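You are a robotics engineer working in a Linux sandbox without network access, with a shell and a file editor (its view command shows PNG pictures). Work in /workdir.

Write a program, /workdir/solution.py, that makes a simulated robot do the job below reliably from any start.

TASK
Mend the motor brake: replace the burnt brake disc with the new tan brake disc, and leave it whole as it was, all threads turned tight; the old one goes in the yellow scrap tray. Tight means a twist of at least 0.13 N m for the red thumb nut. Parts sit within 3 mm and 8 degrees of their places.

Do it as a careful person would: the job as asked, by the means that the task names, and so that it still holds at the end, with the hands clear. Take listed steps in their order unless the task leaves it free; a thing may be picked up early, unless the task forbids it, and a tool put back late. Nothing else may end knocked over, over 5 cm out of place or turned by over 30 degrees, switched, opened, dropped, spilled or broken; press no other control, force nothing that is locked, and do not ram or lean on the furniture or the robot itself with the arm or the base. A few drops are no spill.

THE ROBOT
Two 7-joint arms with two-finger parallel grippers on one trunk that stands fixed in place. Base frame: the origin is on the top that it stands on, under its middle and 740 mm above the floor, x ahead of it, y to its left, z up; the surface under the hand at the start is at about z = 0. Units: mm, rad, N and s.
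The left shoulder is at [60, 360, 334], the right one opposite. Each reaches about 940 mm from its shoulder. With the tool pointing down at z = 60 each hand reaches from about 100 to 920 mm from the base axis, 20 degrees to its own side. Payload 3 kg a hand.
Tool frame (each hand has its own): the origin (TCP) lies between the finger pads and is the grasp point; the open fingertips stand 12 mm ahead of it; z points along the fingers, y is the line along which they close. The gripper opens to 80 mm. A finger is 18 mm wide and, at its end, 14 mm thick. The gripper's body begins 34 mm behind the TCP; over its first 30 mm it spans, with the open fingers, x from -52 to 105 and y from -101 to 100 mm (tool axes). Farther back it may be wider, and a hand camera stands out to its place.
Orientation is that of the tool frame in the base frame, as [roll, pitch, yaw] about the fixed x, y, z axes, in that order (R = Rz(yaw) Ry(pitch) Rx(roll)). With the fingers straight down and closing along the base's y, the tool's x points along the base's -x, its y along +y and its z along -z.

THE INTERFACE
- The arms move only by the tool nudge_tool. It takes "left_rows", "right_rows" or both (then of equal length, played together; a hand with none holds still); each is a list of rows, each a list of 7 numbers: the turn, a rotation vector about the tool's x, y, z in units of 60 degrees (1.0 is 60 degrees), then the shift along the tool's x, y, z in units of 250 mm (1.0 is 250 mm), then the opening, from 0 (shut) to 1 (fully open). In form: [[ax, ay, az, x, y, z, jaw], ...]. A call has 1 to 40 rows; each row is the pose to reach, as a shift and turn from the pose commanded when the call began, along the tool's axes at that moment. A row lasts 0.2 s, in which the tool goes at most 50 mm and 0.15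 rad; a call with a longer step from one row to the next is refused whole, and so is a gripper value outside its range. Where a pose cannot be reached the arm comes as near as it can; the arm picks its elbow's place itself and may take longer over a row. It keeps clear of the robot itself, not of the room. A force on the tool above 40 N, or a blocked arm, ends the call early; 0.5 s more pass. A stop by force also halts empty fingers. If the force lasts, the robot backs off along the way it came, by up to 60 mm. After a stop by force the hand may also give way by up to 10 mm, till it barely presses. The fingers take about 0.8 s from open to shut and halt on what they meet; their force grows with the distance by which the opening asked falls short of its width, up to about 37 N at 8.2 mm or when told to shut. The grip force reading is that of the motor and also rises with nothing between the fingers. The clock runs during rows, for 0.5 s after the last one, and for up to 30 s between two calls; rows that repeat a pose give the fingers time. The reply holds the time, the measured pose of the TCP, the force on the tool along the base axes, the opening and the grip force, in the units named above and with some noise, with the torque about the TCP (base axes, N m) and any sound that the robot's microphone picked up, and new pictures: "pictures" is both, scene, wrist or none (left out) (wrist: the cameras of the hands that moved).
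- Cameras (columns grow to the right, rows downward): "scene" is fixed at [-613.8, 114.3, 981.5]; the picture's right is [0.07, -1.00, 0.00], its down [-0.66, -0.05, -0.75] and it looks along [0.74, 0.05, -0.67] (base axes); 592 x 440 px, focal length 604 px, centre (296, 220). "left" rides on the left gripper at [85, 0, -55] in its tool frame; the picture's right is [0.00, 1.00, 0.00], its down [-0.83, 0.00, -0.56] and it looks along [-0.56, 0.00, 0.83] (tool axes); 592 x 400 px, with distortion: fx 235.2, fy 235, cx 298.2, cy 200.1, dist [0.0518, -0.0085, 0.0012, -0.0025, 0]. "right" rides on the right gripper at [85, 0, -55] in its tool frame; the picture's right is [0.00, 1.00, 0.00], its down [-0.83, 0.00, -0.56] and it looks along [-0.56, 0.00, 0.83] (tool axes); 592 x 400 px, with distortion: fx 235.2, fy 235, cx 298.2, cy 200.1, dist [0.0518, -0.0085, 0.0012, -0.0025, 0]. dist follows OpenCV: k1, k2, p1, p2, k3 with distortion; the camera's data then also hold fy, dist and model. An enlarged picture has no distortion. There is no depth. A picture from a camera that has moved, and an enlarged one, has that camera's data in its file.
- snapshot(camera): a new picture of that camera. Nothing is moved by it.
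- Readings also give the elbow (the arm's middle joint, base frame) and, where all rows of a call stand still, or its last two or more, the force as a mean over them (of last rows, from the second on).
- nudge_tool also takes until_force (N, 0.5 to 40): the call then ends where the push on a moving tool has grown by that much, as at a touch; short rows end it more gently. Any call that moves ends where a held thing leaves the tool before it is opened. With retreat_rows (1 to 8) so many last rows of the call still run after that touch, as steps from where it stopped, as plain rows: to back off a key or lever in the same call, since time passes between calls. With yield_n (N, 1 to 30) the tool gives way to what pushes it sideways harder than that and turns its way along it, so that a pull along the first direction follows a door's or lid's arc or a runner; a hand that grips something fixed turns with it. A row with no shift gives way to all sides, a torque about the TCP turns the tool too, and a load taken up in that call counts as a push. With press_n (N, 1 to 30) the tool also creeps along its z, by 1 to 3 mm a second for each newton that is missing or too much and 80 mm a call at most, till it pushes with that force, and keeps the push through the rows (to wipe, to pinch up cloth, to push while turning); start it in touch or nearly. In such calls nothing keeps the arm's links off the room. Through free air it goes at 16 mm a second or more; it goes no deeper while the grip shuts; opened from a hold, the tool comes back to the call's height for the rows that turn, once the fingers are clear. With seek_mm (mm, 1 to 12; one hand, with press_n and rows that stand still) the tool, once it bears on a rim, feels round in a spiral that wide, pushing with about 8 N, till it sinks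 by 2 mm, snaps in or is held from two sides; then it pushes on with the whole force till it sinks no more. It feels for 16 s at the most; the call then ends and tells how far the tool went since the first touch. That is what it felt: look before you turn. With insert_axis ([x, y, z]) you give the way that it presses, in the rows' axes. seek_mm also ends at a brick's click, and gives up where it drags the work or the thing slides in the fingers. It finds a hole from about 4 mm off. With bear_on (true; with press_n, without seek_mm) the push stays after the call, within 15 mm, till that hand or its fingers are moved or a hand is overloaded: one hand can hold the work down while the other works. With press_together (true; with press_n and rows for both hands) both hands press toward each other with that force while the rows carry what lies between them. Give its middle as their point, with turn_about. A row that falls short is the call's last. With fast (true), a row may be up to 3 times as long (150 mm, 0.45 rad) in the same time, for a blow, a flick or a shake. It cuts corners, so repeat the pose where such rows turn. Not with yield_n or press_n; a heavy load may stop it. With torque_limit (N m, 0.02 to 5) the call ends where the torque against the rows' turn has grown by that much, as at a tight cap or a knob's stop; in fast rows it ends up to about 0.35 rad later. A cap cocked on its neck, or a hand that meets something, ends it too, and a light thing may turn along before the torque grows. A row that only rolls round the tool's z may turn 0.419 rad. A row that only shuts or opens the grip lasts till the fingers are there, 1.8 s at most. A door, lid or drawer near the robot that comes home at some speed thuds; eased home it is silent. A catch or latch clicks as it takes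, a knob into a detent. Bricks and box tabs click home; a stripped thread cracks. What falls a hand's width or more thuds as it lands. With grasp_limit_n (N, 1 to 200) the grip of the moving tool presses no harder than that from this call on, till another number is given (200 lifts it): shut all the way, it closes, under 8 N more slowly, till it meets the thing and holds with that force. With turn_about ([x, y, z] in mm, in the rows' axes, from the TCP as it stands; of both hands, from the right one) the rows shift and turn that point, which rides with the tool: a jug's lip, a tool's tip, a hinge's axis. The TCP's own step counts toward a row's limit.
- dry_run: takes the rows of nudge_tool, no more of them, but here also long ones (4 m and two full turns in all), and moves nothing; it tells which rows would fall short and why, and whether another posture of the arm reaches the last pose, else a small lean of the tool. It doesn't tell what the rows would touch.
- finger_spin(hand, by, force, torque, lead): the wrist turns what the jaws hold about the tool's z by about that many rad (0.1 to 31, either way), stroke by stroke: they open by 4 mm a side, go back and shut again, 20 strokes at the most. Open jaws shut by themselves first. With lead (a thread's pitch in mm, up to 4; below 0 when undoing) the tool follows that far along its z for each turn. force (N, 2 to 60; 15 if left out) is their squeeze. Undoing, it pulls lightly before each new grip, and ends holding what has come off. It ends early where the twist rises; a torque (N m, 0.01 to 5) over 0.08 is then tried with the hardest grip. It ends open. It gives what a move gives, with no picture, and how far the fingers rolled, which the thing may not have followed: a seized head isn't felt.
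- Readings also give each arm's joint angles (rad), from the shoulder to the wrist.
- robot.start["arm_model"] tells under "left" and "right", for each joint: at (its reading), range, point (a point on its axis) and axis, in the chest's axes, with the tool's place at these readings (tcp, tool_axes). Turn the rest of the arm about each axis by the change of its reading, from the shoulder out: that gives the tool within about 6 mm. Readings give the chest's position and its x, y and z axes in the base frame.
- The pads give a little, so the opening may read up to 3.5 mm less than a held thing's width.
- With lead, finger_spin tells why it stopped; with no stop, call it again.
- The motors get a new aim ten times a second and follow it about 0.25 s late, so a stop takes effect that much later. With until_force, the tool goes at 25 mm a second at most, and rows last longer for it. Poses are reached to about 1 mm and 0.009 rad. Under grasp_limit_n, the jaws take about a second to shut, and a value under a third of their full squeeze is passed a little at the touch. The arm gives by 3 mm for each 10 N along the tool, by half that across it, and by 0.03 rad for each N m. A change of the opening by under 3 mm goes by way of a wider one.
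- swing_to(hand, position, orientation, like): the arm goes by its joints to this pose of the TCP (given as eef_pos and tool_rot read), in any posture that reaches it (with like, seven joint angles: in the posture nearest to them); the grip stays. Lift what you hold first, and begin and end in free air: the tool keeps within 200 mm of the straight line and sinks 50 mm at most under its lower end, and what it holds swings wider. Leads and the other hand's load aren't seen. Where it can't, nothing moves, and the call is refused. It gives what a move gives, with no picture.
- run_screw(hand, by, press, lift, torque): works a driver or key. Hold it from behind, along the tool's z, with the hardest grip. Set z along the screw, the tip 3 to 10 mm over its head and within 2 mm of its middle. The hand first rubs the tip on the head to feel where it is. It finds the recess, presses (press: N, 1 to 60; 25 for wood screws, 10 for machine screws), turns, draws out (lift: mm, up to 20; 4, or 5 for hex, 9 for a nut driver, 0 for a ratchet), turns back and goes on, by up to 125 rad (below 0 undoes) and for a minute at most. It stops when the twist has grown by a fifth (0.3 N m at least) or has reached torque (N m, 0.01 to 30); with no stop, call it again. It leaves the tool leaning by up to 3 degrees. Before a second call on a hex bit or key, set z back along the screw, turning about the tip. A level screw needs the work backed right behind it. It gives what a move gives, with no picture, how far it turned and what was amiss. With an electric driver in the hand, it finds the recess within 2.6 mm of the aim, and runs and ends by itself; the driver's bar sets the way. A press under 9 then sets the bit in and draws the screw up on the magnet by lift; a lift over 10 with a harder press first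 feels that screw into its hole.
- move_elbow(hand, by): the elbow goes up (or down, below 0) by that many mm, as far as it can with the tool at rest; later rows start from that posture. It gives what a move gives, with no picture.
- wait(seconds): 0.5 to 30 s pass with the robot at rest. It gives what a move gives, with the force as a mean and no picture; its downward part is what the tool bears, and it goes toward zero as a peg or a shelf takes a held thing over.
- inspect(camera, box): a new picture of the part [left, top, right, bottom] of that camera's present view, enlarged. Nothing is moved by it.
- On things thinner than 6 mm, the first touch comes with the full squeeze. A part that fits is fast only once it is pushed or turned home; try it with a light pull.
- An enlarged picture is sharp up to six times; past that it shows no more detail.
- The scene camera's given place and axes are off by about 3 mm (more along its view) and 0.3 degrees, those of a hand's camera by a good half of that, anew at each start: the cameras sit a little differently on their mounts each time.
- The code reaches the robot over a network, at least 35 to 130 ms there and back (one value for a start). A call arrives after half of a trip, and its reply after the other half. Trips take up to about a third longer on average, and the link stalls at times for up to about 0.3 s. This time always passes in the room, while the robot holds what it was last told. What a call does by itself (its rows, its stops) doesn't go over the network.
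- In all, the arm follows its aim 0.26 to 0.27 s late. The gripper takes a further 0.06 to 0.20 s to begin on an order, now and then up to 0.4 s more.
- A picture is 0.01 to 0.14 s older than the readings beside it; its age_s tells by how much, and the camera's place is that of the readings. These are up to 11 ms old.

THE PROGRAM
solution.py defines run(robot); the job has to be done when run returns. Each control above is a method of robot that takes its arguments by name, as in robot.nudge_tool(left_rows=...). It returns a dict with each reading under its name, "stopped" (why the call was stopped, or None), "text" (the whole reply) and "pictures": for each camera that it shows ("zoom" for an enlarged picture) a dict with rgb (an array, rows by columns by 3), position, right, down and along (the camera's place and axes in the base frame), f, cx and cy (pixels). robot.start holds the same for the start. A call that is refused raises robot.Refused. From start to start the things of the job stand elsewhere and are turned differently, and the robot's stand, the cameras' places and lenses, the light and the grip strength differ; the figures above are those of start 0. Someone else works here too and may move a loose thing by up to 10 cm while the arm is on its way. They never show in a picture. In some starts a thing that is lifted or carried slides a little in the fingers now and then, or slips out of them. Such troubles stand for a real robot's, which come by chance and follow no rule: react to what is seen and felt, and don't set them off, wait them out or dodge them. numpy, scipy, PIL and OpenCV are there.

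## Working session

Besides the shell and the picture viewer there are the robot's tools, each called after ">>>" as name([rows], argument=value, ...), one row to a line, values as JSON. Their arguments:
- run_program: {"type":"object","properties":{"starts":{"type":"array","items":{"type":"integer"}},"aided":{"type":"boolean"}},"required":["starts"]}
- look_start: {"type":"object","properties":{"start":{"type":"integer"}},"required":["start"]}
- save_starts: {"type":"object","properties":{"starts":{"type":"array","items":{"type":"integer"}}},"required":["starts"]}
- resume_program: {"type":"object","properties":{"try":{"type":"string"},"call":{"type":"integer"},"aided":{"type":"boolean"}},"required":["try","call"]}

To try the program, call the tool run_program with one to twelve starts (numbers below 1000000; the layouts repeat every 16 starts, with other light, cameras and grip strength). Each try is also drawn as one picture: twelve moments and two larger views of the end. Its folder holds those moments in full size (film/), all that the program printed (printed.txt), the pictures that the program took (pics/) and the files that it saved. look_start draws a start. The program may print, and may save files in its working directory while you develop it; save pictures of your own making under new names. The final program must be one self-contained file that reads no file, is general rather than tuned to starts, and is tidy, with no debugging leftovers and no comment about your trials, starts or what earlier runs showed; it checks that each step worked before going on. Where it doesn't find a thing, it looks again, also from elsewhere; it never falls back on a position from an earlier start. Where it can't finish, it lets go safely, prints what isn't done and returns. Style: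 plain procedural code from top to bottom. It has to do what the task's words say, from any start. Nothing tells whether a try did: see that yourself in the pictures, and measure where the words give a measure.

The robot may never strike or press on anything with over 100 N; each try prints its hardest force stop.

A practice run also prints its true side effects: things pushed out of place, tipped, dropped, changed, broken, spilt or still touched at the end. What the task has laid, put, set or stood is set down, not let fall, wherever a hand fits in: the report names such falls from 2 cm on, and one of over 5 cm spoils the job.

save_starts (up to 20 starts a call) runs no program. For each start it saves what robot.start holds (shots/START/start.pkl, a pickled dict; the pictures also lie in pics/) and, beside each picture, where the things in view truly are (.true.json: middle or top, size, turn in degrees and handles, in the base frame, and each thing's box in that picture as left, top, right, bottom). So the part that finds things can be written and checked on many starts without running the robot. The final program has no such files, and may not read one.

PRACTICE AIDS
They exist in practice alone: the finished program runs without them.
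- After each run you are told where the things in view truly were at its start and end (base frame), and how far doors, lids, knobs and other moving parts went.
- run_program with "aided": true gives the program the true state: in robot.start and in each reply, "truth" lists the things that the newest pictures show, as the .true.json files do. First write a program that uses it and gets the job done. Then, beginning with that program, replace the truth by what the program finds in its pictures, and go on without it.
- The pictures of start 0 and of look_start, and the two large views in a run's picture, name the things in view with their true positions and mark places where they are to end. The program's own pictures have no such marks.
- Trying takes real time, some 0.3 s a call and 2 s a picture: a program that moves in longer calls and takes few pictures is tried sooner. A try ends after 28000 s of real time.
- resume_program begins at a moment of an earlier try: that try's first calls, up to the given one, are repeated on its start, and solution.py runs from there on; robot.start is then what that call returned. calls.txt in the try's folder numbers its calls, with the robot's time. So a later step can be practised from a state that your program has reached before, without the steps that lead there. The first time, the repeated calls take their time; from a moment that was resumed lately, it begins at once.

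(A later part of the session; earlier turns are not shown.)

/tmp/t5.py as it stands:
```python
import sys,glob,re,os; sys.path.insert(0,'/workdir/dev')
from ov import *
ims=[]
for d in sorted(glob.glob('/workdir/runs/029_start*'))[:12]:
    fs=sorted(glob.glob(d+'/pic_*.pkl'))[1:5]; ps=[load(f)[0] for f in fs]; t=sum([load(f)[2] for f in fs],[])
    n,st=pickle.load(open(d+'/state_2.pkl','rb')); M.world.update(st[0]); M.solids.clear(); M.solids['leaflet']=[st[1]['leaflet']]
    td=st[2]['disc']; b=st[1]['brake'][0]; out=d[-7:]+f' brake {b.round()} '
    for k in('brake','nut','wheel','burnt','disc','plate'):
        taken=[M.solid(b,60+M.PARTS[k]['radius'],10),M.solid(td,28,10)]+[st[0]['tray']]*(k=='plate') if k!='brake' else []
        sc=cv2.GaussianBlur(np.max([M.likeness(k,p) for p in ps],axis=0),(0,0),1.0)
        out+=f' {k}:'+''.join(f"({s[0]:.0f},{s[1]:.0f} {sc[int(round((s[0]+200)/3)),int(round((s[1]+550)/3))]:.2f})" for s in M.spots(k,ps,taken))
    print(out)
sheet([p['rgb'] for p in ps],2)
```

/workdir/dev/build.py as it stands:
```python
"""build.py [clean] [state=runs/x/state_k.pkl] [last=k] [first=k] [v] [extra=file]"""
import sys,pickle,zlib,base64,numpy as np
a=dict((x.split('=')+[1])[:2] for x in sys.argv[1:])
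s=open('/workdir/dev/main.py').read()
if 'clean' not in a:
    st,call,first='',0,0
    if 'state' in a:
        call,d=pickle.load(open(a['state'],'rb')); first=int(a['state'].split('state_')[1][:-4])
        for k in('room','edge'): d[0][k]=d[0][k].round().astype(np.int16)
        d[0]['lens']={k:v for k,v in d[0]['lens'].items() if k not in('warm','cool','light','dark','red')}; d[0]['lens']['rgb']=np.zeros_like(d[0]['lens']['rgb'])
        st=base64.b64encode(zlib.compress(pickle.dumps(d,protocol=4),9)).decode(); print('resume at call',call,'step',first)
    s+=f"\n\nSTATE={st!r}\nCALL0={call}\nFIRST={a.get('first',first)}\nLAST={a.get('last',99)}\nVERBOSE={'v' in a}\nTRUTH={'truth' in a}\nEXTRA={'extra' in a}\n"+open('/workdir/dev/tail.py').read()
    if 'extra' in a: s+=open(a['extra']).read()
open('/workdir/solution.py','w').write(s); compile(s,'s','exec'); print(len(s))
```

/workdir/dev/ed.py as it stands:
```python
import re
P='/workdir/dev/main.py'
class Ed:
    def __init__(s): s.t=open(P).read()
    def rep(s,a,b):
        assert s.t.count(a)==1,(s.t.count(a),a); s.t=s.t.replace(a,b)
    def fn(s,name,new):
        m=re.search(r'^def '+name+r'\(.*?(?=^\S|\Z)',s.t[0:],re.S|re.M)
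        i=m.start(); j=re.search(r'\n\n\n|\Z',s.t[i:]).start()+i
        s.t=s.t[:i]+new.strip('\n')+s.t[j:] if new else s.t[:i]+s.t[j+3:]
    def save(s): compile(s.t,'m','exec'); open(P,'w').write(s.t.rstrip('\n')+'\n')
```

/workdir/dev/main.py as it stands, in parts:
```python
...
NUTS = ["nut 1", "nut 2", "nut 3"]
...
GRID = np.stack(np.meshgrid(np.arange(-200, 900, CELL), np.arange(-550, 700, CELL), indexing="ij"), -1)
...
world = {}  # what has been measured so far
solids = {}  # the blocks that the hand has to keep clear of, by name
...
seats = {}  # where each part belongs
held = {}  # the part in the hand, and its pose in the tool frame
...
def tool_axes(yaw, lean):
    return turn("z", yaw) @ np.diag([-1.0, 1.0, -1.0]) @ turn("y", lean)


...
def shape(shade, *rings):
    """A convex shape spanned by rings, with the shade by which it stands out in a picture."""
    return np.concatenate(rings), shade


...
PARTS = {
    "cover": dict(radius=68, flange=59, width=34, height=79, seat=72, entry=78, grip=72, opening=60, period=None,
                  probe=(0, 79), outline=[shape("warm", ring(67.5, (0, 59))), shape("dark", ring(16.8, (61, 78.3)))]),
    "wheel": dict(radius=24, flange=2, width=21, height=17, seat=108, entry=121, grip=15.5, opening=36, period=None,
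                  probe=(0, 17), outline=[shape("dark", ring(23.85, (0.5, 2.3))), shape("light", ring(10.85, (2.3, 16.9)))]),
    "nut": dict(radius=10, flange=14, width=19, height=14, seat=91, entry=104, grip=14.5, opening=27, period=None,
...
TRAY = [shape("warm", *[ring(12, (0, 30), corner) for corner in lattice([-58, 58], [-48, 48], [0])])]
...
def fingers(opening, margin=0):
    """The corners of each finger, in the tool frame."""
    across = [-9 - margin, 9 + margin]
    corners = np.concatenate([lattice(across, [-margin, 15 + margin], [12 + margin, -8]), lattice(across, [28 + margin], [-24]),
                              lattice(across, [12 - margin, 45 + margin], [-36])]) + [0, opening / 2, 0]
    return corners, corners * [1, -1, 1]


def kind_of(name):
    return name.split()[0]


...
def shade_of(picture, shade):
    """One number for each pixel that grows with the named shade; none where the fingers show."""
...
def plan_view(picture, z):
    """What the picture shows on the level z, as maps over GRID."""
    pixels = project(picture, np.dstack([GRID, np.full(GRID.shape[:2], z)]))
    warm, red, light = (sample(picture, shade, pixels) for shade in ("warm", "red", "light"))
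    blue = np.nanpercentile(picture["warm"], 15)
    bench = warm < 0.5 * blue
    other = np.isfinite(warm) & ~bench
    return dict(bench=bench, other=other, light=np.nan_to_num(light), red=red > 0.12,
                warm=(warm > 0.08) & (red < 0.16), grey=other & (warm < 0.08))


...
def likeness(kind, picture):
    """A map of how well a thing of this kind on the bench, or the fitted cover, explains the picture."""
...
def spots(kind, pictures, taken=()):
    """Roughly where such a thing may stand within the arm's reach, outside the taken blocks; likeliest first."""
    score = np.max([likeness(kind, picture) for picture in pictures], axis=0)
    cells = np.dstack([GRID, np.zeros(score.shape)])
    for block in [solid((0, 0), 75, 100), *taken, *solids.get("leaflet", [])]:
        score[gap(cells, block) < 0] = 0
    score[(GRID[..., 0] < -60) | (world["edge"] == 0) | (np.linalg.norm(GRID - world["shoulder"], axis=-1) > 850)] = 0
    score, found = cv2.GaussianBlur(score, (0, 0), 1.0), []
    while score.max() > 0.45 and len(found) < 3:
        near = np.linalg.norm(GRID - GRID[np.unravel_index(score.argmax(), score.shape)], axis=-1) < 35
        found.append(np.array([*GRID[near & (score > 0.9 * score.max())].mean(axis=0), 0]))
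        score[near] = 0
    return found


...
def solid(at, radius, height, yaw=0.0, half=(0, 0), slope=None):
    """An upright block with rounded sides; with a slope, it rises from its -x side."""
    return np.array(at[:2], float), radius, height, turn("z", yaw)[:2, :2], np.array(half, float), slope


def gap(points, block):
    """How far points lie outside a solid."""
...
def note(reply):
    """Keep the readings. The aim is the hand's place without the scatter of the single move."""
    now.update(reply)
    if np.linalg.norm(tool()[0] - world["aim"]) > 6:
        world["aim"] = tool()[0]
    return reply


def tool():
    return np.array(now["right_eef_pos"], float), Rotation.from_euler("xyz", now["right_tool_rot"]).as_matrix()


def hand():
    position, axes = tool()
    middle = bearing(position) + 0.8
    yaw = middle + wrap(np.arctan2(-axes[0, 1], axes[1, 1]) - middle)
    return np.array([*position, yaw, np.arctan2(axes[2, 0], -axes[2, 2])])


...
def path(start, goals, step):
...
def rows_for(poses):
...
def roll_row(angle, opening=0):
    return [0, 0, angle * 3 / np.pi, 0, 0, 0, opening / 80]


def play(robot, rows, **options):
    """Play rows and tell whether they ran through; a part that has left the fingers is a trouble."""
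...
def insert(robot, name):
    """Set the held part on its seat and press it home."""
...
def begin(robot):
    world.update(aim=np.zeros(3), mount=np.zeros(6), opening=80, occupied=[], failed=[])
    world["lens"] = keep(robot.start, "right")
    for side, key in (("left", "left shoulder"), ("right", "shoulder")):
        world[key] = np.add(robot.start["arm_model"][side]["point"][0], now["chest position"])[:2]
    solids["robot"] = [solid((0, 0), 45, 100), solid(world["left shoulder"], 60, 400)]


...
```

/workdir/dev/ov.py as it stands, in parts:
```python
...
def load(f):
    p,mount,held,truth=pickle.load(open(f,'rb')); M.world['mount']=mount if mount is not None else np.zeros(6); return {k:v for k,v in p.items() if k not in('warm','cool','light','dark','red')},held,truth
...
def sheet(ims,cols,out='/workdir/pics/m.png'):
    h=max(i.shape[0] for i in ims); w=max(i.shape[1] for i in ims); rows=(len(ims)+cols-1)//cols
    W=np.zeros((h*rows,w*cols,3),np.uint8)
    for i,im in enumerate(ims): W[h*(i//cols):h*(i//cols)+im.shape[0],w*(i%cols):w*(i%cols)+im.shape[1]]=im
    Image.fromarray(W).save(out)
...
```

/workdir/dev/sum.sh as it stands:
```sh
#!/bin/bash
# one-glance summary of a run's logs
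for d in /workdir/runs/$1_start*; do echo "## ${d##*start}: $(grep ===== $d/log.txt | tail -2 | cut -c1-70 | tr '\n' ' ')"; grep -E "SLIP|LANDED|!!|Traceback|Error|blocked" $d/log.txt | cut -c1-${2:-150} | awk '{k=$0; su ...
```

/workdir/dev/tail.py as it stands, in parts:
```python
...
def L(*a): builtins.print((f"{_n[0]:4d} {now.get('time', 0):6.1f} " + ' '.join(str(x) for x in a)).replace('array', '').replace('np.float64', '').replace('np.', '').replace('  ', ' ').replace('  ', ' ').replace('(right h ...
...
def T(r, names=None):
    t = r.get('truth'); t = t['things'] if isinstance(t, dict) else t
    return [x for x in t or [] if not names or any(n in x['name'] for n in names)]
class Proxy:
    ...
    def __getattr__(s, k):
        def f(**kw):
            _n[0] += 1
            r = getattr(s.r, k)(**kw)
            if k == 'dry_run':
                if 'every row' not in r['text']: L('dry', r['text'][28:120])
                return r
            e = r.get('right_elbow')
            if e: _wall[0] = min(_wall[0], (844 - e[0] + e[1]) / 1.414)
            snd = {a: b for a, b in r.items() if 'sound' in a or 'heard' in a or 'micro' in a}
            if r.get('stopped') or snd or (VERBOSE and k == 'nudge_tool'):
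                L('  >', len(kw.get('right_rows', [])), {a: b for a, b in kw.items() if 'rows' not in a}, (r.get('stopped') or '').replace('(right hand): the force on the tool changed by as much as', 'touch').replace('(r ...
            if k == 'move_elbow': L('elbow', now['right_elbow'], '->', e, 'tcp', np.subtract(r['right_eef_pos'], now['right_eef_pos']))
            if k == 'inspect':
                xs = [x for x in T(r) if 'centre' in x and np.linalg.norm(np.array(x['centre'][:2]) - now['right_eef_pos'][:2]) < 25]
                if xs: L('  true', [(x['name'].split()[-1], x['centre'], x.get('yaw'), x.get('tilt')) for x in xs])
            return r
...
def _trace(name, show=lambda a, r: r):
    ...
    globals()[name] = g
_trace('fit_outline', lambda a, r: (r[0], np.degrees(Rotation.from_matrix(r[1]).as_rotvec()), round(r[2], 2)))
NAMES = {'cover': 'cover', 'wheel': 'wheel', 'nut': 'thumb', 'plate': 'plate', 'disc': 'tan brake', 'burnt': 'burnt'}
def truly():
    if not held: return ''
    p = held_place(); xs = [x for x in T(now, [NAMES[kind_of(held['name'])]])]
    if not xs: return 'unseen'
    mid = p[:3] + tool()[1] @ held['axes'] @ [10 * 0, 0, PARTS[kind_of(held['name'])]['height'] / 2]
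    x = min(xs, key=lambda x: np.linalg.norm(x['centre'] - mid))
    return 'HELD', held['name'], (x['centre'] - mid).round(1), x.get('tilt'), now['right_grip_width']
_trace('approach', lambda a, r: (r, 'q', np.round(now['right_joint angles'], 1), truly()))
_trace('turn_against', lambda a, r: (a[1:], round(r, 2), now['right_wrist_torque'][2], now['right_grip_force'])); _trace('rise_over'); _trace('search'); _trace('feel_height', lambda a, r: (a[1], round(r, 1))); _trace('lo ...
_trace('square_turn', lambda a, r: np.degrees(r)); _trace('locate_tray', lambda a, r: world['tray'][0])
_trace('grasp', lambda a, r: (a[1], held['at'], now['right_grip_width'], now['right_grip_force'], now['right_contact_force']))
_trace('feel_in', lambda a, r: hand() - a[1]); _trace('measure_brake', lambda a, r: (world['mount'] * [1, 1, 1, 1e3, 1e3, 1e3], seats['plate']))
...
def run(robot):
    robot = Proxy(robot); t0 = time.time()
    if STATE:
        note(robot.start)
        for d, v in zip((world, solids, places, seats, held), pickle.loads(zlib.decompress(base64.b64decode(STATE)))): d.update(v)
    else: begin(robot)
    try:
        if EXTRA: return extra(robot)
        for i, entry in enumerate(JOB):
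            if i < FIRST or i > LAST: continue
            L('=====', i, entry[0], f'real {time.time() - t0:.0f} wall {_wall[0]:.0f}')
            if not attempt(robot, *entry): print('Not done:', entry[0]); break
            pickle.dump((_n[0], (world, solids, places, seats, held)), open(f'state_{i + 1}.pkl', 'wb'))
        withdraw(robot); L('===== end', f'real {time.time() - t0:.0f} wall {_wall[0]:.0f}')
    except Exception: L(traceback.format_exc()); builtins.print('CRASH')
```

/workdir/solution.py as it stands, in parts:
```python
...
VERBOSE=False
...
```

View /workdir/pics/m.png

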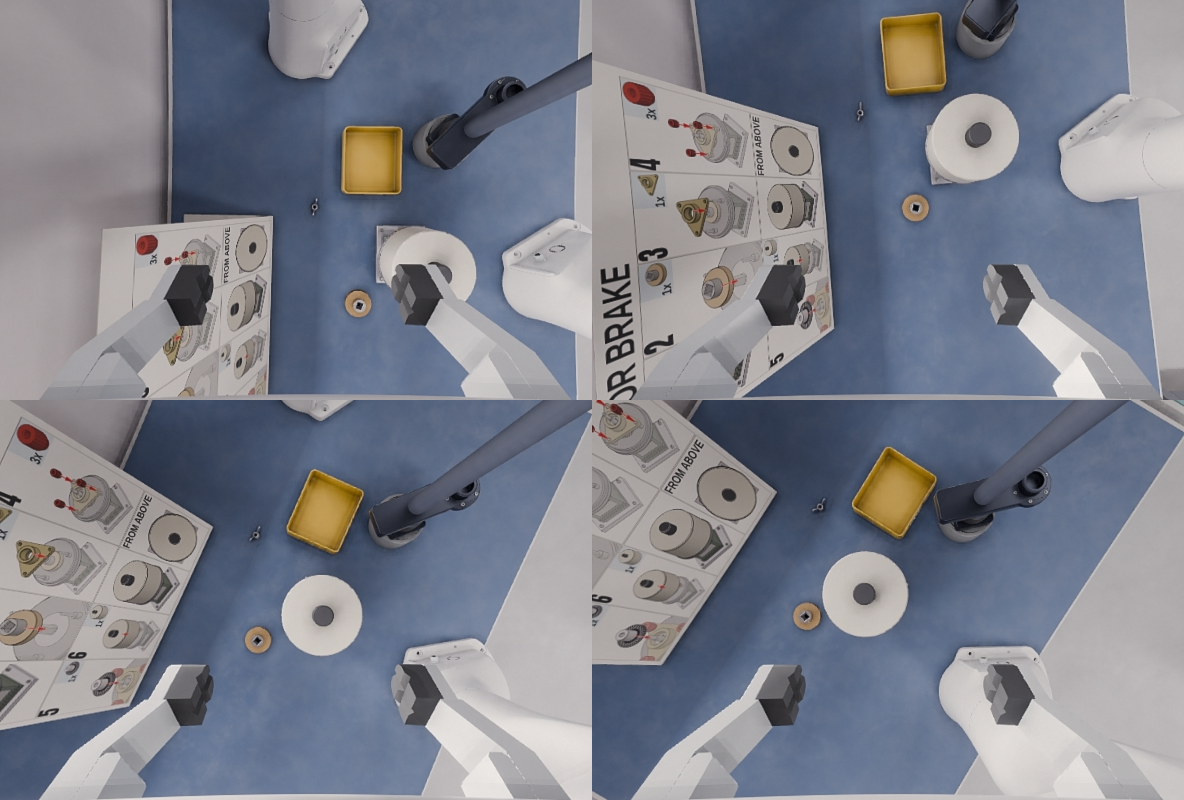

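```bash
cd /workdir; python3 - <<'E'
import sys; sys.path.insert(0,'dev')
from ed import Ed
e=Ed()
e.rep('light=np.nan_to_num(light), red','light=np.nan_to_num(light, nan=np.nanmedian(picture["light"])), red')
e.rep('''    score = np.max([likeness(kind, picture) for picture in pictures], axis=0)
    cells = np.dstack([GRID, np.zeros(score.shape)])
    for block in [solid((0, 0), 75, 100), *taken, *solids.get("leaflet", [])]:
        score[gap(cells, block) < 0] = 0
''','''    cells, score = np.dstack([GRID, np.zeros(GRID.shape[:2])]), 0
    for picture in pictures:
        rays = cells + np.linspace(0, 0.6, 5)[:, None, None, None] * (picture["position"] - cells)
        hidden = np.any([gap(rays, block) < 0 for block in solids["leaflet"]], axis=(0, 1)) if solids["leaflet"] else False
        score = np.maximum(score, np.where(hidden, 0, likeness(kind, picture)))
    for block in [*solids["robot"], *taken]:
        score[gap(cells, block) < 0] = 0
''')
e.rep('''    solids["robot"] = [solid((0, 0), 45, 100), solid(world["left shoulder"], 60, 400)]
''','''    solids["robot"] = [solid((0, 0), 45, 100), solid((0, 0), 70, 1), solid(world["left shoulder"], 60, 400),
                       solid(world["left shoulder"], 100, 10), solid(world["shoulder"], 100, 10)]
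    solids["leaflet"] = []
''')
e.save()
E
sed -i "s/M.solids\['leaflet'\]=\[st\[1\]\['leaflet'\]\]/M.world['left shoulder']=st[1]['left arm'][0]; M.solids['leaflet']=[]; M.solids['robot']=[M.solid((0,0),70,1),M.solid(M.world['left shoulder'],100,10),M.solid(M.world['shoulder'],100,10)]; s0=pickle.load(open(f'\/workdir\/shots\/{int(d.split(\"start\")[1])%16}\/start.pkl','rb')); M.map_bench([dict(s0['pictures'][k],opening=80) for k in ('left','right')]+ps); tl=[x for x in t if 'leaflet' in x['name']][0]; print('   leaflet',M.solids['leaflet'][0][0]-tl['centre'][:2], st[1]['leaflet'][0]-tl['centre'][:2], tl['centre'],tl['yaw'],np.degrees(M.yaw_of(M.solids['leaflet'][0][3])))/" /tmp/t5.py; time python3 /tmp/t5.py; python3 - <<'E'
import sys,glob; sys.path.insert(0,'/workdir/dev')
from ov import *
ims=[]
for f in ('029_start9/pic_0005','029_start9/pic_0230','029_start9/pic_0021','029_start9/pic_0260','029_start23/pic_0202',sorted(glob.glob('runs/029_start3/pic*'))[2][5:-4]):
    p=load(f'runs/{f}.pkl')[0]; im=p['rgb'].copy(); m=np.isnan(M.shade_of(p,'red')); im[m]=im[m]//2+np.array([0,100,0],np.uint8); ims.append(im)
sheet(ims,3)
E
```

```text
   leaflet [ 7.53 -3.83] [ 7.53 -3.83] [621.0, 229.0, 133.0] -145.0 -53.99999999999999
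start15 brake [223. 117.]  brake:(223,117 1.00) nut: wheel:(-56,-49 0.54)(117,187 0.46)(-51,301 0.45) burnt: disc: plate:
   leaflet [ 5.7  -2.15] [ 3.77 -4.45] [612.0, 23.0, 133.0] -130.0 -40.0
start16 brake [294. 183.]  brake:(294,183 1.00)(427,-20 0.78) nut: wheel:(260,284 0.38)(342,277 0.45)(304,286 0.44) burnt: disc: plate:
   leaflet [ 6.73 -3.27] [ 4.88 -0.91] [653.0, 84.0, 133.0] -142.0 -52.0
start17 brake [228. 114.]  brake:(228,114 1.00)(443,58 0.47) nut: wheel:(123,70 0.41)(95,130 0.45)(154,171 0.45) burnt:(102,-138 0.81)(64,-99 0.76)(84,-122 0.82) disc: plate:
   leaflet [ 4.87 -4.97] [ 4.25 -2.04] [516.0, 367.0, 133.0] -78.0 12.0
start21 brake [226.  89.]  brake:(225,89 1.00) nut: wheel:(-56,-48 0.75)(174,174 0.49)(-53,303 0.48) burnt: disc: plate:
   leaflet [7.77 1.28] [ 7.07 -2.42] [635.0, 96.0, 133.0] -141.0 -50.00000000000001
start22 brake [294. 186.]  brake:(294,187 1.00) nut: wheel:(340,286 0.44)(389,154 0.45)(278,291 0.45) burnt: disc: plate:Traceback (most recent call last):
  File "/tmp/t5.py", line 6, in <module>
    n,st=pickle.load(open(d+'/state_2.pkl','rb')); M.world.update(st[0]); M.solids.clear(); M.world['left shoulder']=st[1]['left arm'][0]; M.solids['leaflet']=[]; M.solids['robot']=[M.solid((0,0),70,1),M.solid(M.world['left shoulder'],100,10),M.solid(M.world['shoulder'],100,10)]; s0=pickle.load(open(f'/workdir/shots/{int(d.split("start")[1])%16}/start.pkl','rb')); M.map_bench([dict(s0['pictures'][k],opening=80) for k in ('left','right')]+ps); tl=[x for x in t if 'leaflet' in x['name']][0]; print('   leaflet',M.solids['leaflet'][0][0]-tl['centre'][:2], st[1]['leaflet'][0]-tl['centre'][:2], tl['centre'],tl['yaw'],np.degrees(M.yaw_of(M.solids['leaflet'][0][3])))
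                                                                                                                                                                                                                                                                                                                                                                                                                                                                  ~~~~~~~~~~~~~~~~~~~~~~~~~~~~~~~~~~~~~~~~^^^
IndexError: list index out of range

real	0m17.402s
user	0m17.910s
sys	0m1.007s
```

View /workdir/pics/m.png

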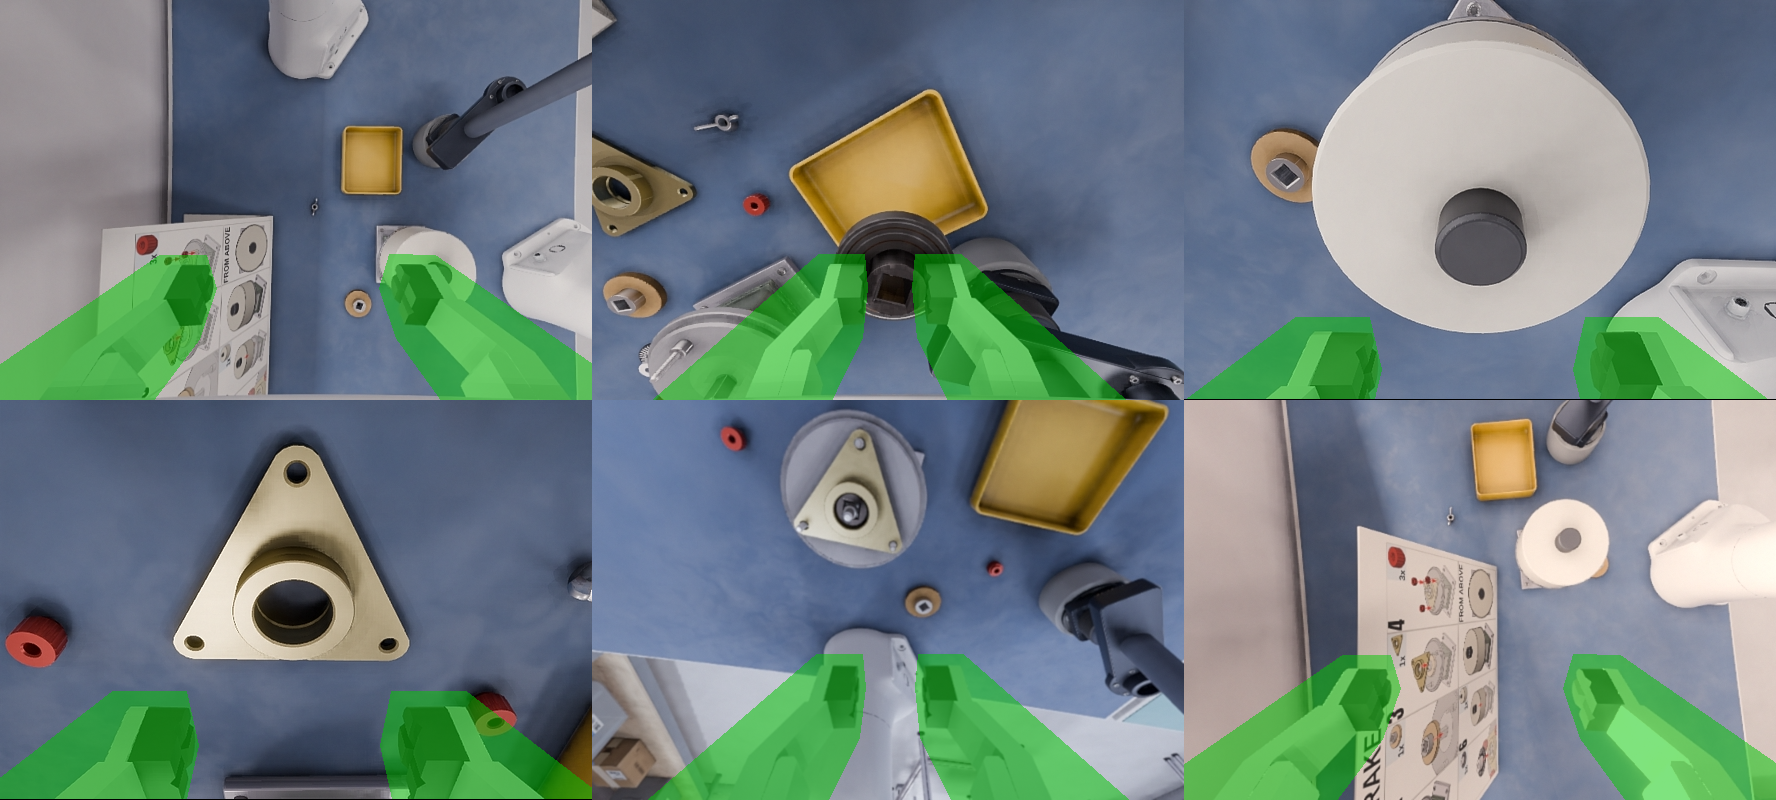

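```bash
cd /workdir; python3 - <<'E'
import sys; sys.path.insert(0,'dev')
from ed import Ed
e=Ed()
e.rep('[12 - margin, 45 + margin], [-36]','[14 - margin, 33 + margin], [-36]')
e.save()
s=open('dev/tail.py').read()
s=s.replace("_trace('rise_over'); _trace('search'); ","")
s=s.replace("_trace('fit_outline', lambda a, r: (r[0], np.degrees(Rotation.from_matrix(r[1]).as_rotvec()), round(r[2], 2)))\n",
"""_quiet = [0]; _fo = fit_outline
def fit_outline(*a):
    r = _fo(*a)
    if not _quiet[0] and a[1] is not TRAY: L('fit_outline', r[0], np.degrees(Rotation.from_matrix(r[1]).as_rotvec()), round(r[2], 2))
    return r
_ff = fit_fallen
def fit_fallen(pictures, kind, point, reach):
    _quiet[0] = 1; t0 = time.time(); r = _ff(pictures, kind, point, reach); _quiet[0] = 0
    xs = [x for x in T(now, [NAMES[kind]])]
    pickle.dump(([{k: v for k, v in p.items() if k not in ('warm', 'cool', 'light', 'dark', 'red')} for p in pictures], kind, point, reach, dict(places), world['mount'], xs, r), open(f'exam_{_n[0]:04d}.pkl', 'wb'))
    L('EXAM', kind, point.round(), reach, len(pictures), '->', r and ((r[0] + r[1][:, 2] * PARTS[kind]['height'] / 2).round(1), round(np.degrees(np.arccos(r[1][2, 2])))), 'true', [(x['centre'], x['tilt']) for x in xs if np.linalg.norm(x['centre'] - point) < 2 * reach], f'{time.time() - t0:.0f}s')
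    return r
_rng = np.random.default_rng(); _drops = {}; _travel = travel
def travel(robot, way):
    if CHAOS and held and not held['askew'] and not held.get('rolled'):
        held['rolled'] = True; key = (_step[0], held['name'])
        if _rng.random() < CHAOS and _drops.get(key, 0) < 1 + (held['name'] in NUTS):
            _drops[key] = _drops.get(key, 0) + 1
            poses = path(hand(), way, 30)[:37]
            near = [k for k, p in enumerate(poses) if np.linalg.norm(p[:2] - seats['cover'][:2]) < 100 and k > 0]
            k = _rng.choice(near) if near and _rng.random() < 0.75 else _rng.integers(len(poses))
            rows = rows_for((poses + poses[-1:] * 3)[:k + 3])
            for row in rows[k:]: row[6] = (held['width'] + 14) / 80
            L('CHAOS', held['name'], 'at', poses[k], 'off axis', round(np.linalg.norm(poses[k][:2] - seats['cover'][:2])))
            note(robot.nudge_tool(right_rows=rows)); world['aim'] = tool()[0]
            play(robot, [roll_row(0, 0)]); name = held['name']; held.clear(); raise RuntimeError('chaos: fingers shut on something')
    return _travel(robot, way)
_step = [0]
""")
s=s.replace("L('=====', i, entry[0],","_step[0] = i; L('=====', i, entry[0],")
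s=s.replace("tool()[1] @ held['axes'] @ [10 * 0, 0, PARTS[kind_of(held['name'])]['height'] / 2]","tool()[1] @ tool_axes(0, held['lean']).T @ [0, 0, PARTS[kind_of(held['name'])]['height'] / 2]")
s=s.replace("lambda a, r: (a[1], held['at'], now","lambda a, r: (a[1], held['at'], round(held['lean'], 2), now")
s=s.replace("if k == 'inspect':","if k == 'inspect' and not VERBOSE is None and False:")
open('dev/tail.py','w').write(s)
s=open('dev/build.py').read()
s=s.replace("\\nEXTRA=","\\nCHAOS={a.get('chaos',0)}\\nEXTRA=")
open('dev/build.py','w').write(s)
s=open('dev/sum.sh').read().replace('SLIP|LANDED|!!','CHAOS|EXAM|LANDED|!!'); open('dev/sum.sh','w').write(s)
E
grep -n "NAMES = " dev/tail.py; python3 dev/build.py chaos=0.6; python3 -m pyflakes dev/main.py
```

```text
69:NAMES = {'cover': 'cover', 'wheel': 'wheel', 'nut': 'thumb', 'plate': 'plate', 'disc': 'tan brake', 'burnt': 'burnt'}
66415
python3.13: No module named pyflakes
```

```bash
cd /workdir; python3 dev/build.py chaos=1 last=5
```

```text
66412
```

>>> run_program(starts=[0,1,3,5,7,10], aided=true)

```text
start 0: the program ran to its end; ended at 390 s after 343 calls; force stops 0; side effects: none; picture: runs/031_start0/film.png
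truly, at the start (base frame, mm): tan brake disc middle [360.0, 115.0, 10.0], turned -164.0 degrees; brake cover middle [293.0, 187.0, 112.0], turned -135.0 degrees; brk scrap top [202.0, -4.0, 4.0], turned -135.0 degrees; leaflet middle [612.0, 23.0, 133.0], turned -130.0 degrees; wing nut middle [356.0, -16.0, 10.0], turned -147.0 degrees
truly, at the end (base frame, mm): tan brake disc middle [360.0, 115.0, 10.0], turned -164.0 degrees; pressure plate middle [302.0, 179.0, 94.0], turned -135.0 degrees; red thumb nut middle [328.0, 153.0, 98.0], turned -135.0 degrees; red thumb nut middle [306.0, 235.0, 98.0], turned -135.0 degrees; red thumb nut middle [246.0, 175.0, 98.0], turned -135.0 degrees; code wheel middle [293.0, 187.0, 117.0], turned -135.0 degrees; brake cover middle [512.0, 766.0, 68.0], turned -81.0 degrees; brk scrap top [202.0, -4.0, 4.0], turned -135.0 degrees; yellow scrap tray middle [202.0, -4.0, 15.0], turned -135.0 degrees; wing nut middle [356.0, -16.0, 10.0], turned -147.0 degrees; leaflet middle [613.0, 23.0, 133.0], turned -130.0 degrees
Not done: take off the cover

start 1: the program ran to its end; ended at 334 s after 240 calls; force stops 0; side effects: none; picture: runs/031_start1/film.png
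truly, at the start (base frame, mm): tan brake disc middle [112.0, 230.0, 10.0], turned -65.0 degrees; brake cover middle [223.0, 117.0, 112.0], turned -135.0 degrees; brk scrap top [131.0, -74.0, 4.0], turned -135.0 degrees; leaflet middle [653.0, 84.0, 133.0], turned -142.0 degrees
truly, at the end (base frame, mm): tan brake disc middle [112.0, 230.0, 10.0], turned -65.0 degrees; pressure plate middle [231.0, 108.0, 95.0], turned -135.0 degrees; red thumb nut middle [435.0, -44.0, 7.0], turned -110.0 degrees; red thumb nut middle [235.0, 164.0, 98.0], turned -135.0 degrees; red thumb nut middle [175.0, 104.0, 98.0], turned -135.0 degrees; code wheel middle [489.0, 135.0, 9.0], turned -124.0 degrees; brake cover middle [411.0, -129.0, 40.0], turned -131.0 degrees; brk scrap top [131.0, -74.0, 4.0], turned -135.0 degrees; leaflet middle [653.0, 84.0, 133.0], turned -142.0 degrees; yellow scrap tray middle [131.0, -74.0, 15.0], turned -135.0 degrees

start 3: the program ran to its end; ended at 356 s after 226 calls; force stops 0; side effects: none; picture: runs/031_start3/film.png
truly, at the start (base frame, mm): tan brake disc middle [167.0, 204.0, 10.0], turned 75.0 degrees; brake cover middle [223.0, 117.0, 112.0], turned -135.0 degrees; brk scrap top [131.0, -74.0, 4.0], turned -135.0 degrees; leaflet middle [523.0, 116.0, 133.0], turned -139.0 degrees
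truly, at the end (base frame, mm): tan brake disc middle [167.0, 204.0, 10.0], turned 75.0 degrees; pressure plate middle [231.0, 108.0, 95.0], turned -135.0 degrees; red thumb nut middle [301.0, -8.0, 7.0], turned -165.0 degrees; red thumb nut middle [235.0, 164.0, 98.0], turned -135.0 degrees; red thumb nut middle [175.0, 104.0, 98.0], turned -135.0 degrees; code wheel middle [263.0, -25.0, 9.0], turned -86.0 degrees; brake cover middle [373.0, 244.0, 40.0], turned -135.0 degrees; burnt brake disc middle [223.0, 117.0, 88.0], turned -135.0 degrees; brk scrap top [131.0, -74.0, 4.0], turned -135.0 degrees; wing nut middle [285.0, -87.0, 10.0], turned -147.0 degrees; yellow scrap tray middle [131.0, -74.0, 15.0], turned -135.0 degrees; leaflet middle [523.0, 116.0, 133.0], turned -139.0 degrees

start 5: the program ran to its end; ended at 486 s after 430 calls; force stops 0; side effects: none; picture: runs/031_start5/film.png
truly, at the start (base frame, mm): tan brake disc middle [341.0, -14.0, 10.0], turned 106.0 degrees; brake cover middle [225.0, 90.0, 112.0], turned -90.0 degrees; brk scrap top [120.0, -109.0, 4.0], turned 92.0 degrees; leaflet middle [516.0, 367.0, 133.0], turned -78.0 degrees; wing nut middle [413.0, -10.0, 10.0], turned -102.0 degrees
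truly, at the end (base frame, mm): tan brake disc middle [341.0, -14.0, 10.0], turned 106.0 degrees; pressure plate middle [237.0, 90.0, 94.0], turned -90.0 degrees; red thumb nut middle [274.0, 90.0, 98.0], turned -90.0 degrees; red thumb nut middle [200.0, 133.0, 98.0], turned -90.0 degrees; red thumb nut middle [200.0, 48.0, 98.0], turned -90.0 degrees; code wheel middle [225.0, 90.0, 117.0], turned -90.0 degrees; brake cover middle [415.0, 54.0, 40.0], turned -109.0 degrees; wing nut middle [413.0, -10.0, 10.0], turned -102.0 degrees; yellow scrap tray middle [120.0, -109.0, 15.0], turned 92.0 degrees; leaflet middle [516.0, 367.0, 133.0], turned -78.0 degrees
Not done: take off the cover

start 7: the program ran to its end; ended at 452 s after 394 calls; force stops 0; side effects: wing nut tipped; wing nut was pushed out of place; picture: runs/031_start7/film.png
truly, at the start (base frame, mm): tan brake disc middle [112.0, 202.0, 10.0], turned -87.0 degrees; brake cover middle [293.0, 187.0, 112.0], turned -135.0 degrees; leaflet middle [724.0, 210.0, 133.0], turned -124.0 degrees
truly, at the end (base frame, mm): tan brake disc middle [112.0, 202.0, 10.0], turned -87.0 degrees; pressure plate middle [302.0, 179.0, 94.0], turned -135.0 degrees; red thumb nut middle [328.0, 153.0, 98.0], turned -135.0 degrees; red thumb nut middle [306.0, 235.0, 98.0], turned -135.0 degrees; red thumb nut middle [246.0, 175.0, 98.0], turned -135.0 degrees; code wheel middle [293.0, 187.0, 117.0], turned -135.0 degrees; brake cover middle [409.0, 15.0, 40.0], turned -154.0 degrees; yellow scrap tray middle [202.0, -4.0, 15.0], turned -135.0 degrees
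Not done: take off the cover

start 10: the program ran to its end; ended at 466 s after 433 calls; force stops 0; side effects: none; picture: runs/031_start10/film.png
truly, at the start (base frame, mm): tan brake disc middle [74.0, 201.0, 10.0], turned 17.0 degrees; brake cover middle [223.0, 117.0, 112.0], turned -135.0 degrees; brk scrap top [131.0, -74.0, 4.0], turned -135.0 degrees; leaflet middle [560.0, -37.0, 133.0], turned -138.0 degrees
truly, at the end (base frame, mm): tan brake disc middle [74.0, 201.0, 10.0], turned 17.0 degrees; pressure plate middle [231.0, 108.0, 94.0], turned -135.0 degrees; red thumb nut middle [257.0, 82.0, 98.0], turned -135.0 degrees; red thumb nut middle [235.0, 164.0, 98.0], turned -135.0 degrees; red thumb nut middle [175.0, 104.0, 98.0], turned -135.0 degrees; code wheel middle [223.0, 117.0, 117.0], turned -135.0 degrees; brake cover middle [346.0, 219.0, 40.0], turned -22.0 degrees; brk scrap top [131.0, -74.0, 4.0], turned -135.0 degrees; yellow scrap tray middle [131.0, -74.0, 15.0], turned -135.0 degrees; wing nut middle [285.0, -87.0, 10.0], turned -147.0 degrees; leaflet middle [560.0, -37.0, 133.0], turned -138.0 degrees
Not done: take off the cover
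```

```bash
cd /workdir; dev/sum.sh 031 200 22
```

```text
## 0:  15 16.1 ===== 2 take off the cover real 32 wall 281  343 389.9 ===== end real 656 wall 204 
 26 31.1 CHAOS cover at [382.15 201.85 212.08 1.33 -0. ] off axis 90
 30 35.0 LANDED cover [([543.0, 584.0, 68.0], 99.0, 90)]
 30 35.0 !! take off the cover: the cover slipped out of the fingers
 45 52.3 EXAM cover [293. 188. 115.] 66 3 -> None true [] 2s
 74 83.4 EXAM cover [293. 188. 112.] 25 3 -> None true [] 2s
 89 100.8 EXAM cover [293. 188. 115.] 66 3 -> None true [] 1s
 107 123.4 !! take off the cover: the fingers did not close on the cover
 122 139.3 EXAM cover [293. 188. 115.] 66 3 -> None true [] 2s
 152 171.0 EXAM cover [293. 188. 112.] 25 3 -> None true [] 1s
 167 188.3 EXAM cover [293. 188. 115.] 66 3 -> None true [] 1s
 185 210.7 !! take off the cover: the fingers did not close on the cover
 201 229.2 EXAM cover [293. 188. 115.] 66 3 -> None true [] 1s
 230 259.4 EXAM cover [293. 188. 112.] 25 3 -> None true [] 1s
 244 275.0 EXAM cover [293. 188. 115.] 66 3 -> None true [] 1s
 262 297.5 !! take off the cover: the fingers did not close on the cover
 277 313.7 EXAM cover [293. 188. 115.] 66 3 -> None true [] 2s
 307 346.4 EXAM cover [293. 188. 112.] 25 3 -> None true [] 1s
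 321 362.3 EXAM cover [293. 188. 115.] 66 3 -> None true [] 2s
 339 385.2 !! take off the cover: the fingers did not close on the cover
 341 387.8 !! Not done: take off the cover
## 1:  116 137.4 ===== 5 take off nut 1 real 244 wall 262  240 334.3 ===== end real 591 wall 214 
 26 29.4 CHAOS cover at [222.7 116.4 189.33 1.41 0. ] off axis 1
 30 32.2 LANDED cover [([215.0, 115.0, 114.0], -134.0, 4)]
 30 32.2 !! take off the cover: the cover slipped out of the fingers
 46 49.5 EXAM cover [223. 115. 115.] 66 3 -> (([217.4, 114.9, 112.9]), 4) true [([215.0, 115.0, 114.0], 4)] 2s
 70 84.8 EXAM cover [ 412. -128. 40.] 25 3 -> (([ 413.8, -129. , 37.5]), 0) true [([411.0, -129.0, 40.0], 0)] 2s
 98 119.9 CHAOS wheel at [270.21 97.78 156.1 0.58 0. ] off axis 52
 102 123.1 LANDED wheel [([489.0, 135.0, 9.0], -124.0, 0)]
 102 123.1 !! take off the code wheel: the wheel slipped out of the fingers
 116 137.4 EXAM wheel [488. 134. 8.] 25 3 -> (([488. , 134.2, 9.5]), 1) true [([489.0, 135.0, 9.0], 0)] 3s
 153 239.3 CHAOS nut 1 at [288.57 72.05 138.9 2.83 0.01] off axis 80
 157 242.5 LANDED nut 1 [([435.0, -44.0, 7.0], -110.0, 0), ([235.0, 164.0, 98.0], -135.0, 0), ([175.0, 104.0, 98.0], -135.0, 0)]
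 157 242.5 !! take off nut 1: the nut 1 slipped out of the fingers
 173 265.4 EXAM nut [ 95. 135. 7.] 25 3 -> None true [] 2s
 200 287.0 EXAM nut [180. 221. 7.] 25 3 -> None true [] 3s
 213 303.1 EXAM nut [222. 116. 98.] 66 3 -> None true [([235.0, 164.0, 98.0], 0), ([175.0, 104.0, 98.0], 0)] 3s
 238 329.1 EXAM nut [433. -44. 7.] 25 3 -> (([433.3, -44. , 8. ]), 0) true [([435.0, -44.0, 7.0], 0)] 3s
## 10:  15 14.8 ===== 2 take off the cover real 28 wall 253  433 466.0 ===== end real 791 wall 243 
 22 26.8 CHAOS cover at [300.39 141.5 211.4 1.33 -0. ] off axis 84
 26 30.4 LANDED cover [([346.0, 219.0, 40.0], -22.0, 180)]
 26 30.4 !! take off the cover: the cover slipped out of the fingers
 42 47.7 EXAM cover [221. 114. 115.] 66 3 -> None true [] 2s
 71 76.1 EXAM cover [221. 114. 112.] 25 3 -> None true [] 2s
 85 91.2 EXAM cover [368. 233. 40.] 25 3 -> None true [([346.0, 219.0, 40.0], 180)] 1s
 99 107.2 EXAM cover [221. 114. 115.] 66 3 -> None true [] 1s
 117 128.3 !! take off the cover: the fingers did not close on the cover
 132 143.7 EXAM cover [374. 229. 40.] 25 3 -> None true [([346.0, 219.0, 40.0], 180)] 1s
 146 159.4 EXAM cover [221. 114. 115.] 66 3 -> None true [] 1s
 175 187.1 EXAM cover [221. 114. 112.] 25 3 -> None true [] 1s
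 189 201.6 EXAM cover [369. 232. 40.] 25 3 -> None true [([346.0, 219.0, 40.0], 180)] 1s
 203 217.5 EXAM cover [221. 114. 115.] 66 3 -> None true [] 1s
 221 238.3 !! take off the cover: the fingers did not close on the cover
 236 254.0 EXAM cover [374. 229. 40.] 25 3 -> None true [([346.0, 219.0, 40.0], 180)] 1s
 249 268.2 EXAM cover [221. 114. 115.] 66 3 -> None true [] 1s
 279 297.3 EXAM cover [221. 114. 112.] 25 3 -> None true [] 1s
 294 313.6 EXAM cover [369. 232. 40.] 25 3 -> None true [([346.0, 219.0, 40.0], 180)] 1s
 307 328.3 EXAM cover [221. 114. 115.] 66 3 -> None true [] 1s
 325 349.1 !! take off the cover: the fingers did not close on the cover
 340 365.5 EXAM cover [374. 229. 40.] 25 3 -> None true [([346.0, 219.0, 40.0], 180)] 1s
 354 381.3 EXAM cover [221. 114. 115.] 66 3 -> None true [] 1s
## 3:  113 157.4 ===== 5 take off nut 1 real 259 wall 261  226 356.4 ===== end real 617 wall 261 
 22 28.6 CHAOS cover at [376.64 247.96 213.5 1.32 -0. ] off axis 202
 26 33.4 LANDED cover [([373.0, 244.0, 40.0], -135.0, 0)]
 26 33.4 !! take off the cover: the cover slipped out of the fingers
 40 49.9 EXAM cover [374. 248. 40.] 25 3 -> (([372.8, 244.7, 39.2]), 0) true [([373.0, 244.0, 40.0], 0)] 2s
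 67 85.8 CHAOS wheel at [223.3 117.1 177.1 0.71 0. ] off axis 1
 71 90.4 LANDED wheel [([216.0, 116.0, 125.0], -126.0, 40)]
 71 90.4 !! take off the code wheel: the wheel slipped out of the fingers
 87 108.8 EXAM wheel [222. 117. 99.] 66 3 -> (([215.6, 116.6, 124.9]), 40) true [([216.0, 116.0, 125.0], 40)] 3s
 113 157.4 EXAM wheel [259. -30. 8.] 25 3 -> (([262.4, -25.1, 9. ]), 1) true [([263.0, -25.0, 9.0], 0)] 3s
 150 260.5 CHAOS nut 1 at [232.39 90.23 154.3 2.81 0. ] off axis 29
 154 269.1 LANDED nut 1 [([301.0, -8.0, 7.0], -165.0, 0), ([235.0, 164.0, 98.0], -135.0, 0), ([175.0, 104.0, 98.0], -135.0, 0)]
 154 269.1 !! take off nut 1: the nut 1 slipped out of the fingers
 175 292.4 EXAM nut [213. 214. 7.] 25 3 -> None true [] 4s
 187 308.9 EXAM nut [128. 128. 7.] 25 3 -> None true [] 3s
 199 325.0 EXAM nut [222. 117. 98.] 66 3 -> None true [([235.0, 164.0, 98.0], 0), ([175.0, 104.0, 98.0], 0)] 3s
 224 351.5 EXAM nut [301. -8. 7.] 25 3 -> (([300.1, -8. , 7.4]), 1) true [([301.0, -8.0, 7.0], 0)] 3s
## 5:  14 15.0 ===== 2 take off the cover real 30 wall 237  430 486.2 ===== end real 815 wall 237 
 25 29.5 CHAOS cover at [308.42 80.1 211.7 1.39 0. ] off axis 84
 29 33.2 LANDED cover [([415.0, 54.0, 40.0], -109.0, 180)]
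 29 33.2 !! take off the cover: the cover slipped out of the fingers
 44 50.4 EXAM cover [226. 94. 115.] 66 3 -> None true [] 2s
 72 79.1 EXAM cover [226. 94. 112.] 25 3 -> None true [] 2s
 86 94.9 EXAM cover [441. 51. 40.] 25 3 -> None true [([415.0, 54.0, 40.0], 180)] 1s
 100 112.0 EXAM cover [226. 94. 115.] 66 3 -> None true [] 1s
 117 133.1 !! take off the cover: the fingers did not close on the cover
 132 149.6 EXAM cover [441. 60. 40.] 25 3 -> None true [([415.0, 54.0, 40.0], 180)] 1s
 146 166.3 EXAM cover [226. 94. 115.] 66 3 -> None true [] 1s
 174 194.0 EXAM cover [226. 94. 112.] 25 3 -> None true [] 1s
 188 209.7 EXAM cover [441. 50. 40.] 25 3 -> None true [([415.0, 54.0, 40.0], 180)] 1s
 203 227.9 EXAM cover [226. 94. 115.] 66 3 -> None true [] 1s
 220 248.4 !! take off the cover: the fingers did not close on the cover
 235 264.9 EXAM cover [441. 62. 40.] 25 3 -> None true [([415.0, 54.0, 40.0], 180)] 1s
 249 281.8 EXAM cover [226. 94. 115.] 66 3 -> None true [] 1s
 277 309.8 EXAM cover [226. 94. 112.] 25 3 -> None true [] 1s
 291 325.4 EXAM cover [440. 51. 40.] 25 3 -> None true [([415.0, 54.0, 40.0], 180)] 1s
 306 343.8 EXAM cover [226. 94. 115.] 66 3 -> None true [] 1s
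 323 364.8 !! take off the cover: the fingers did not close on the cover
 338 381.1 EXAM cover [441. 60. 40.] 25 3 -> None true [([415.0, 54.0, 40.0], 180)] 1s
 352 397.7 EXAM cover [226. 94. 115.] 66 3 -> None true [] 2s
## 7:  14 14.3 ===== 2 take off the cover real 26 wall 281  394 451.6 ===== end real 733 wall 172 
 21 27.4 CHAOS cover at [345.85 120.32 212.5 1.33 0. ] off axis 83
 25 31.1 LANDED cover [([409.0, 15.0, 40.0], -154.0, 180)]
 25 31.1 !! take off the cover: the cover slipped out of the fingers
 40 48.3 EXAM cover [294. 185. 115.] 66 3 -> None true [] 2s
 69 78.2 EXAM cover [294. 185. 112.] 25 3 -> None true [] 1s
 83 94.5 EXAM cover [431. -4. 40.] 25 3 -> None true [([409.0, 15.0, 40.0], 180)] 1s
 97 111.7 EXAM cover [294. 185. 115.] 66 3 -> None true [] 1s
 115 133.9 !! take off the cover: the fingers did not close on the cover
 131 151.7 EXAM cover [294. 185. 115.] 66 3 -> None true [] 1s
 160 181.2 EXAM cover [294. 185. 112.] 25 3 -> None true [] 1s
 175 198.7 EXAM cover [431. -4. 40.] 25 3 -> None true [([409.0, 15.0, 40.0], 180)] 2s
 189 216.3 EXAM cover [294. 185. 115.] 66 3 -> None true [] 1s
 207 238.4 !! take off the cover: the fingers did not close on the cover
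 224 256.6 EXAM cover [294. 185. 115.] 66 3 -> None true [] 1s
 253 286.8 EXAM cover [294. 185. 112.] 25 3 -> None true [] 1s
 268 304.4 EXAM cover [433. -3. 40.] 25 3 -> None true [([409.0, 15.0, 40.0], 180)] 1s
 282 321.7 EXAM cover [294. 185. 115.] 66 3 -> None true [] 2s
 300 344.1 !! take off the cover: the fingers did not close on the cover
 316 361.5 EXAM cover [294. 185. 115.] 66 3 -> None true [] 1s
 345 391.8 EXAM cover [294. 185. 112.] 25 3 -> None true [] 2s
 358 406.8 EXAM cover [431. -4. 40.] 25 3 -> None true [([409.0, 15.0, 40.0], 180)] 1s
 372 424.5 EXAM cover [294. 185. 115.] 66 3 -> None true [] 2s
```

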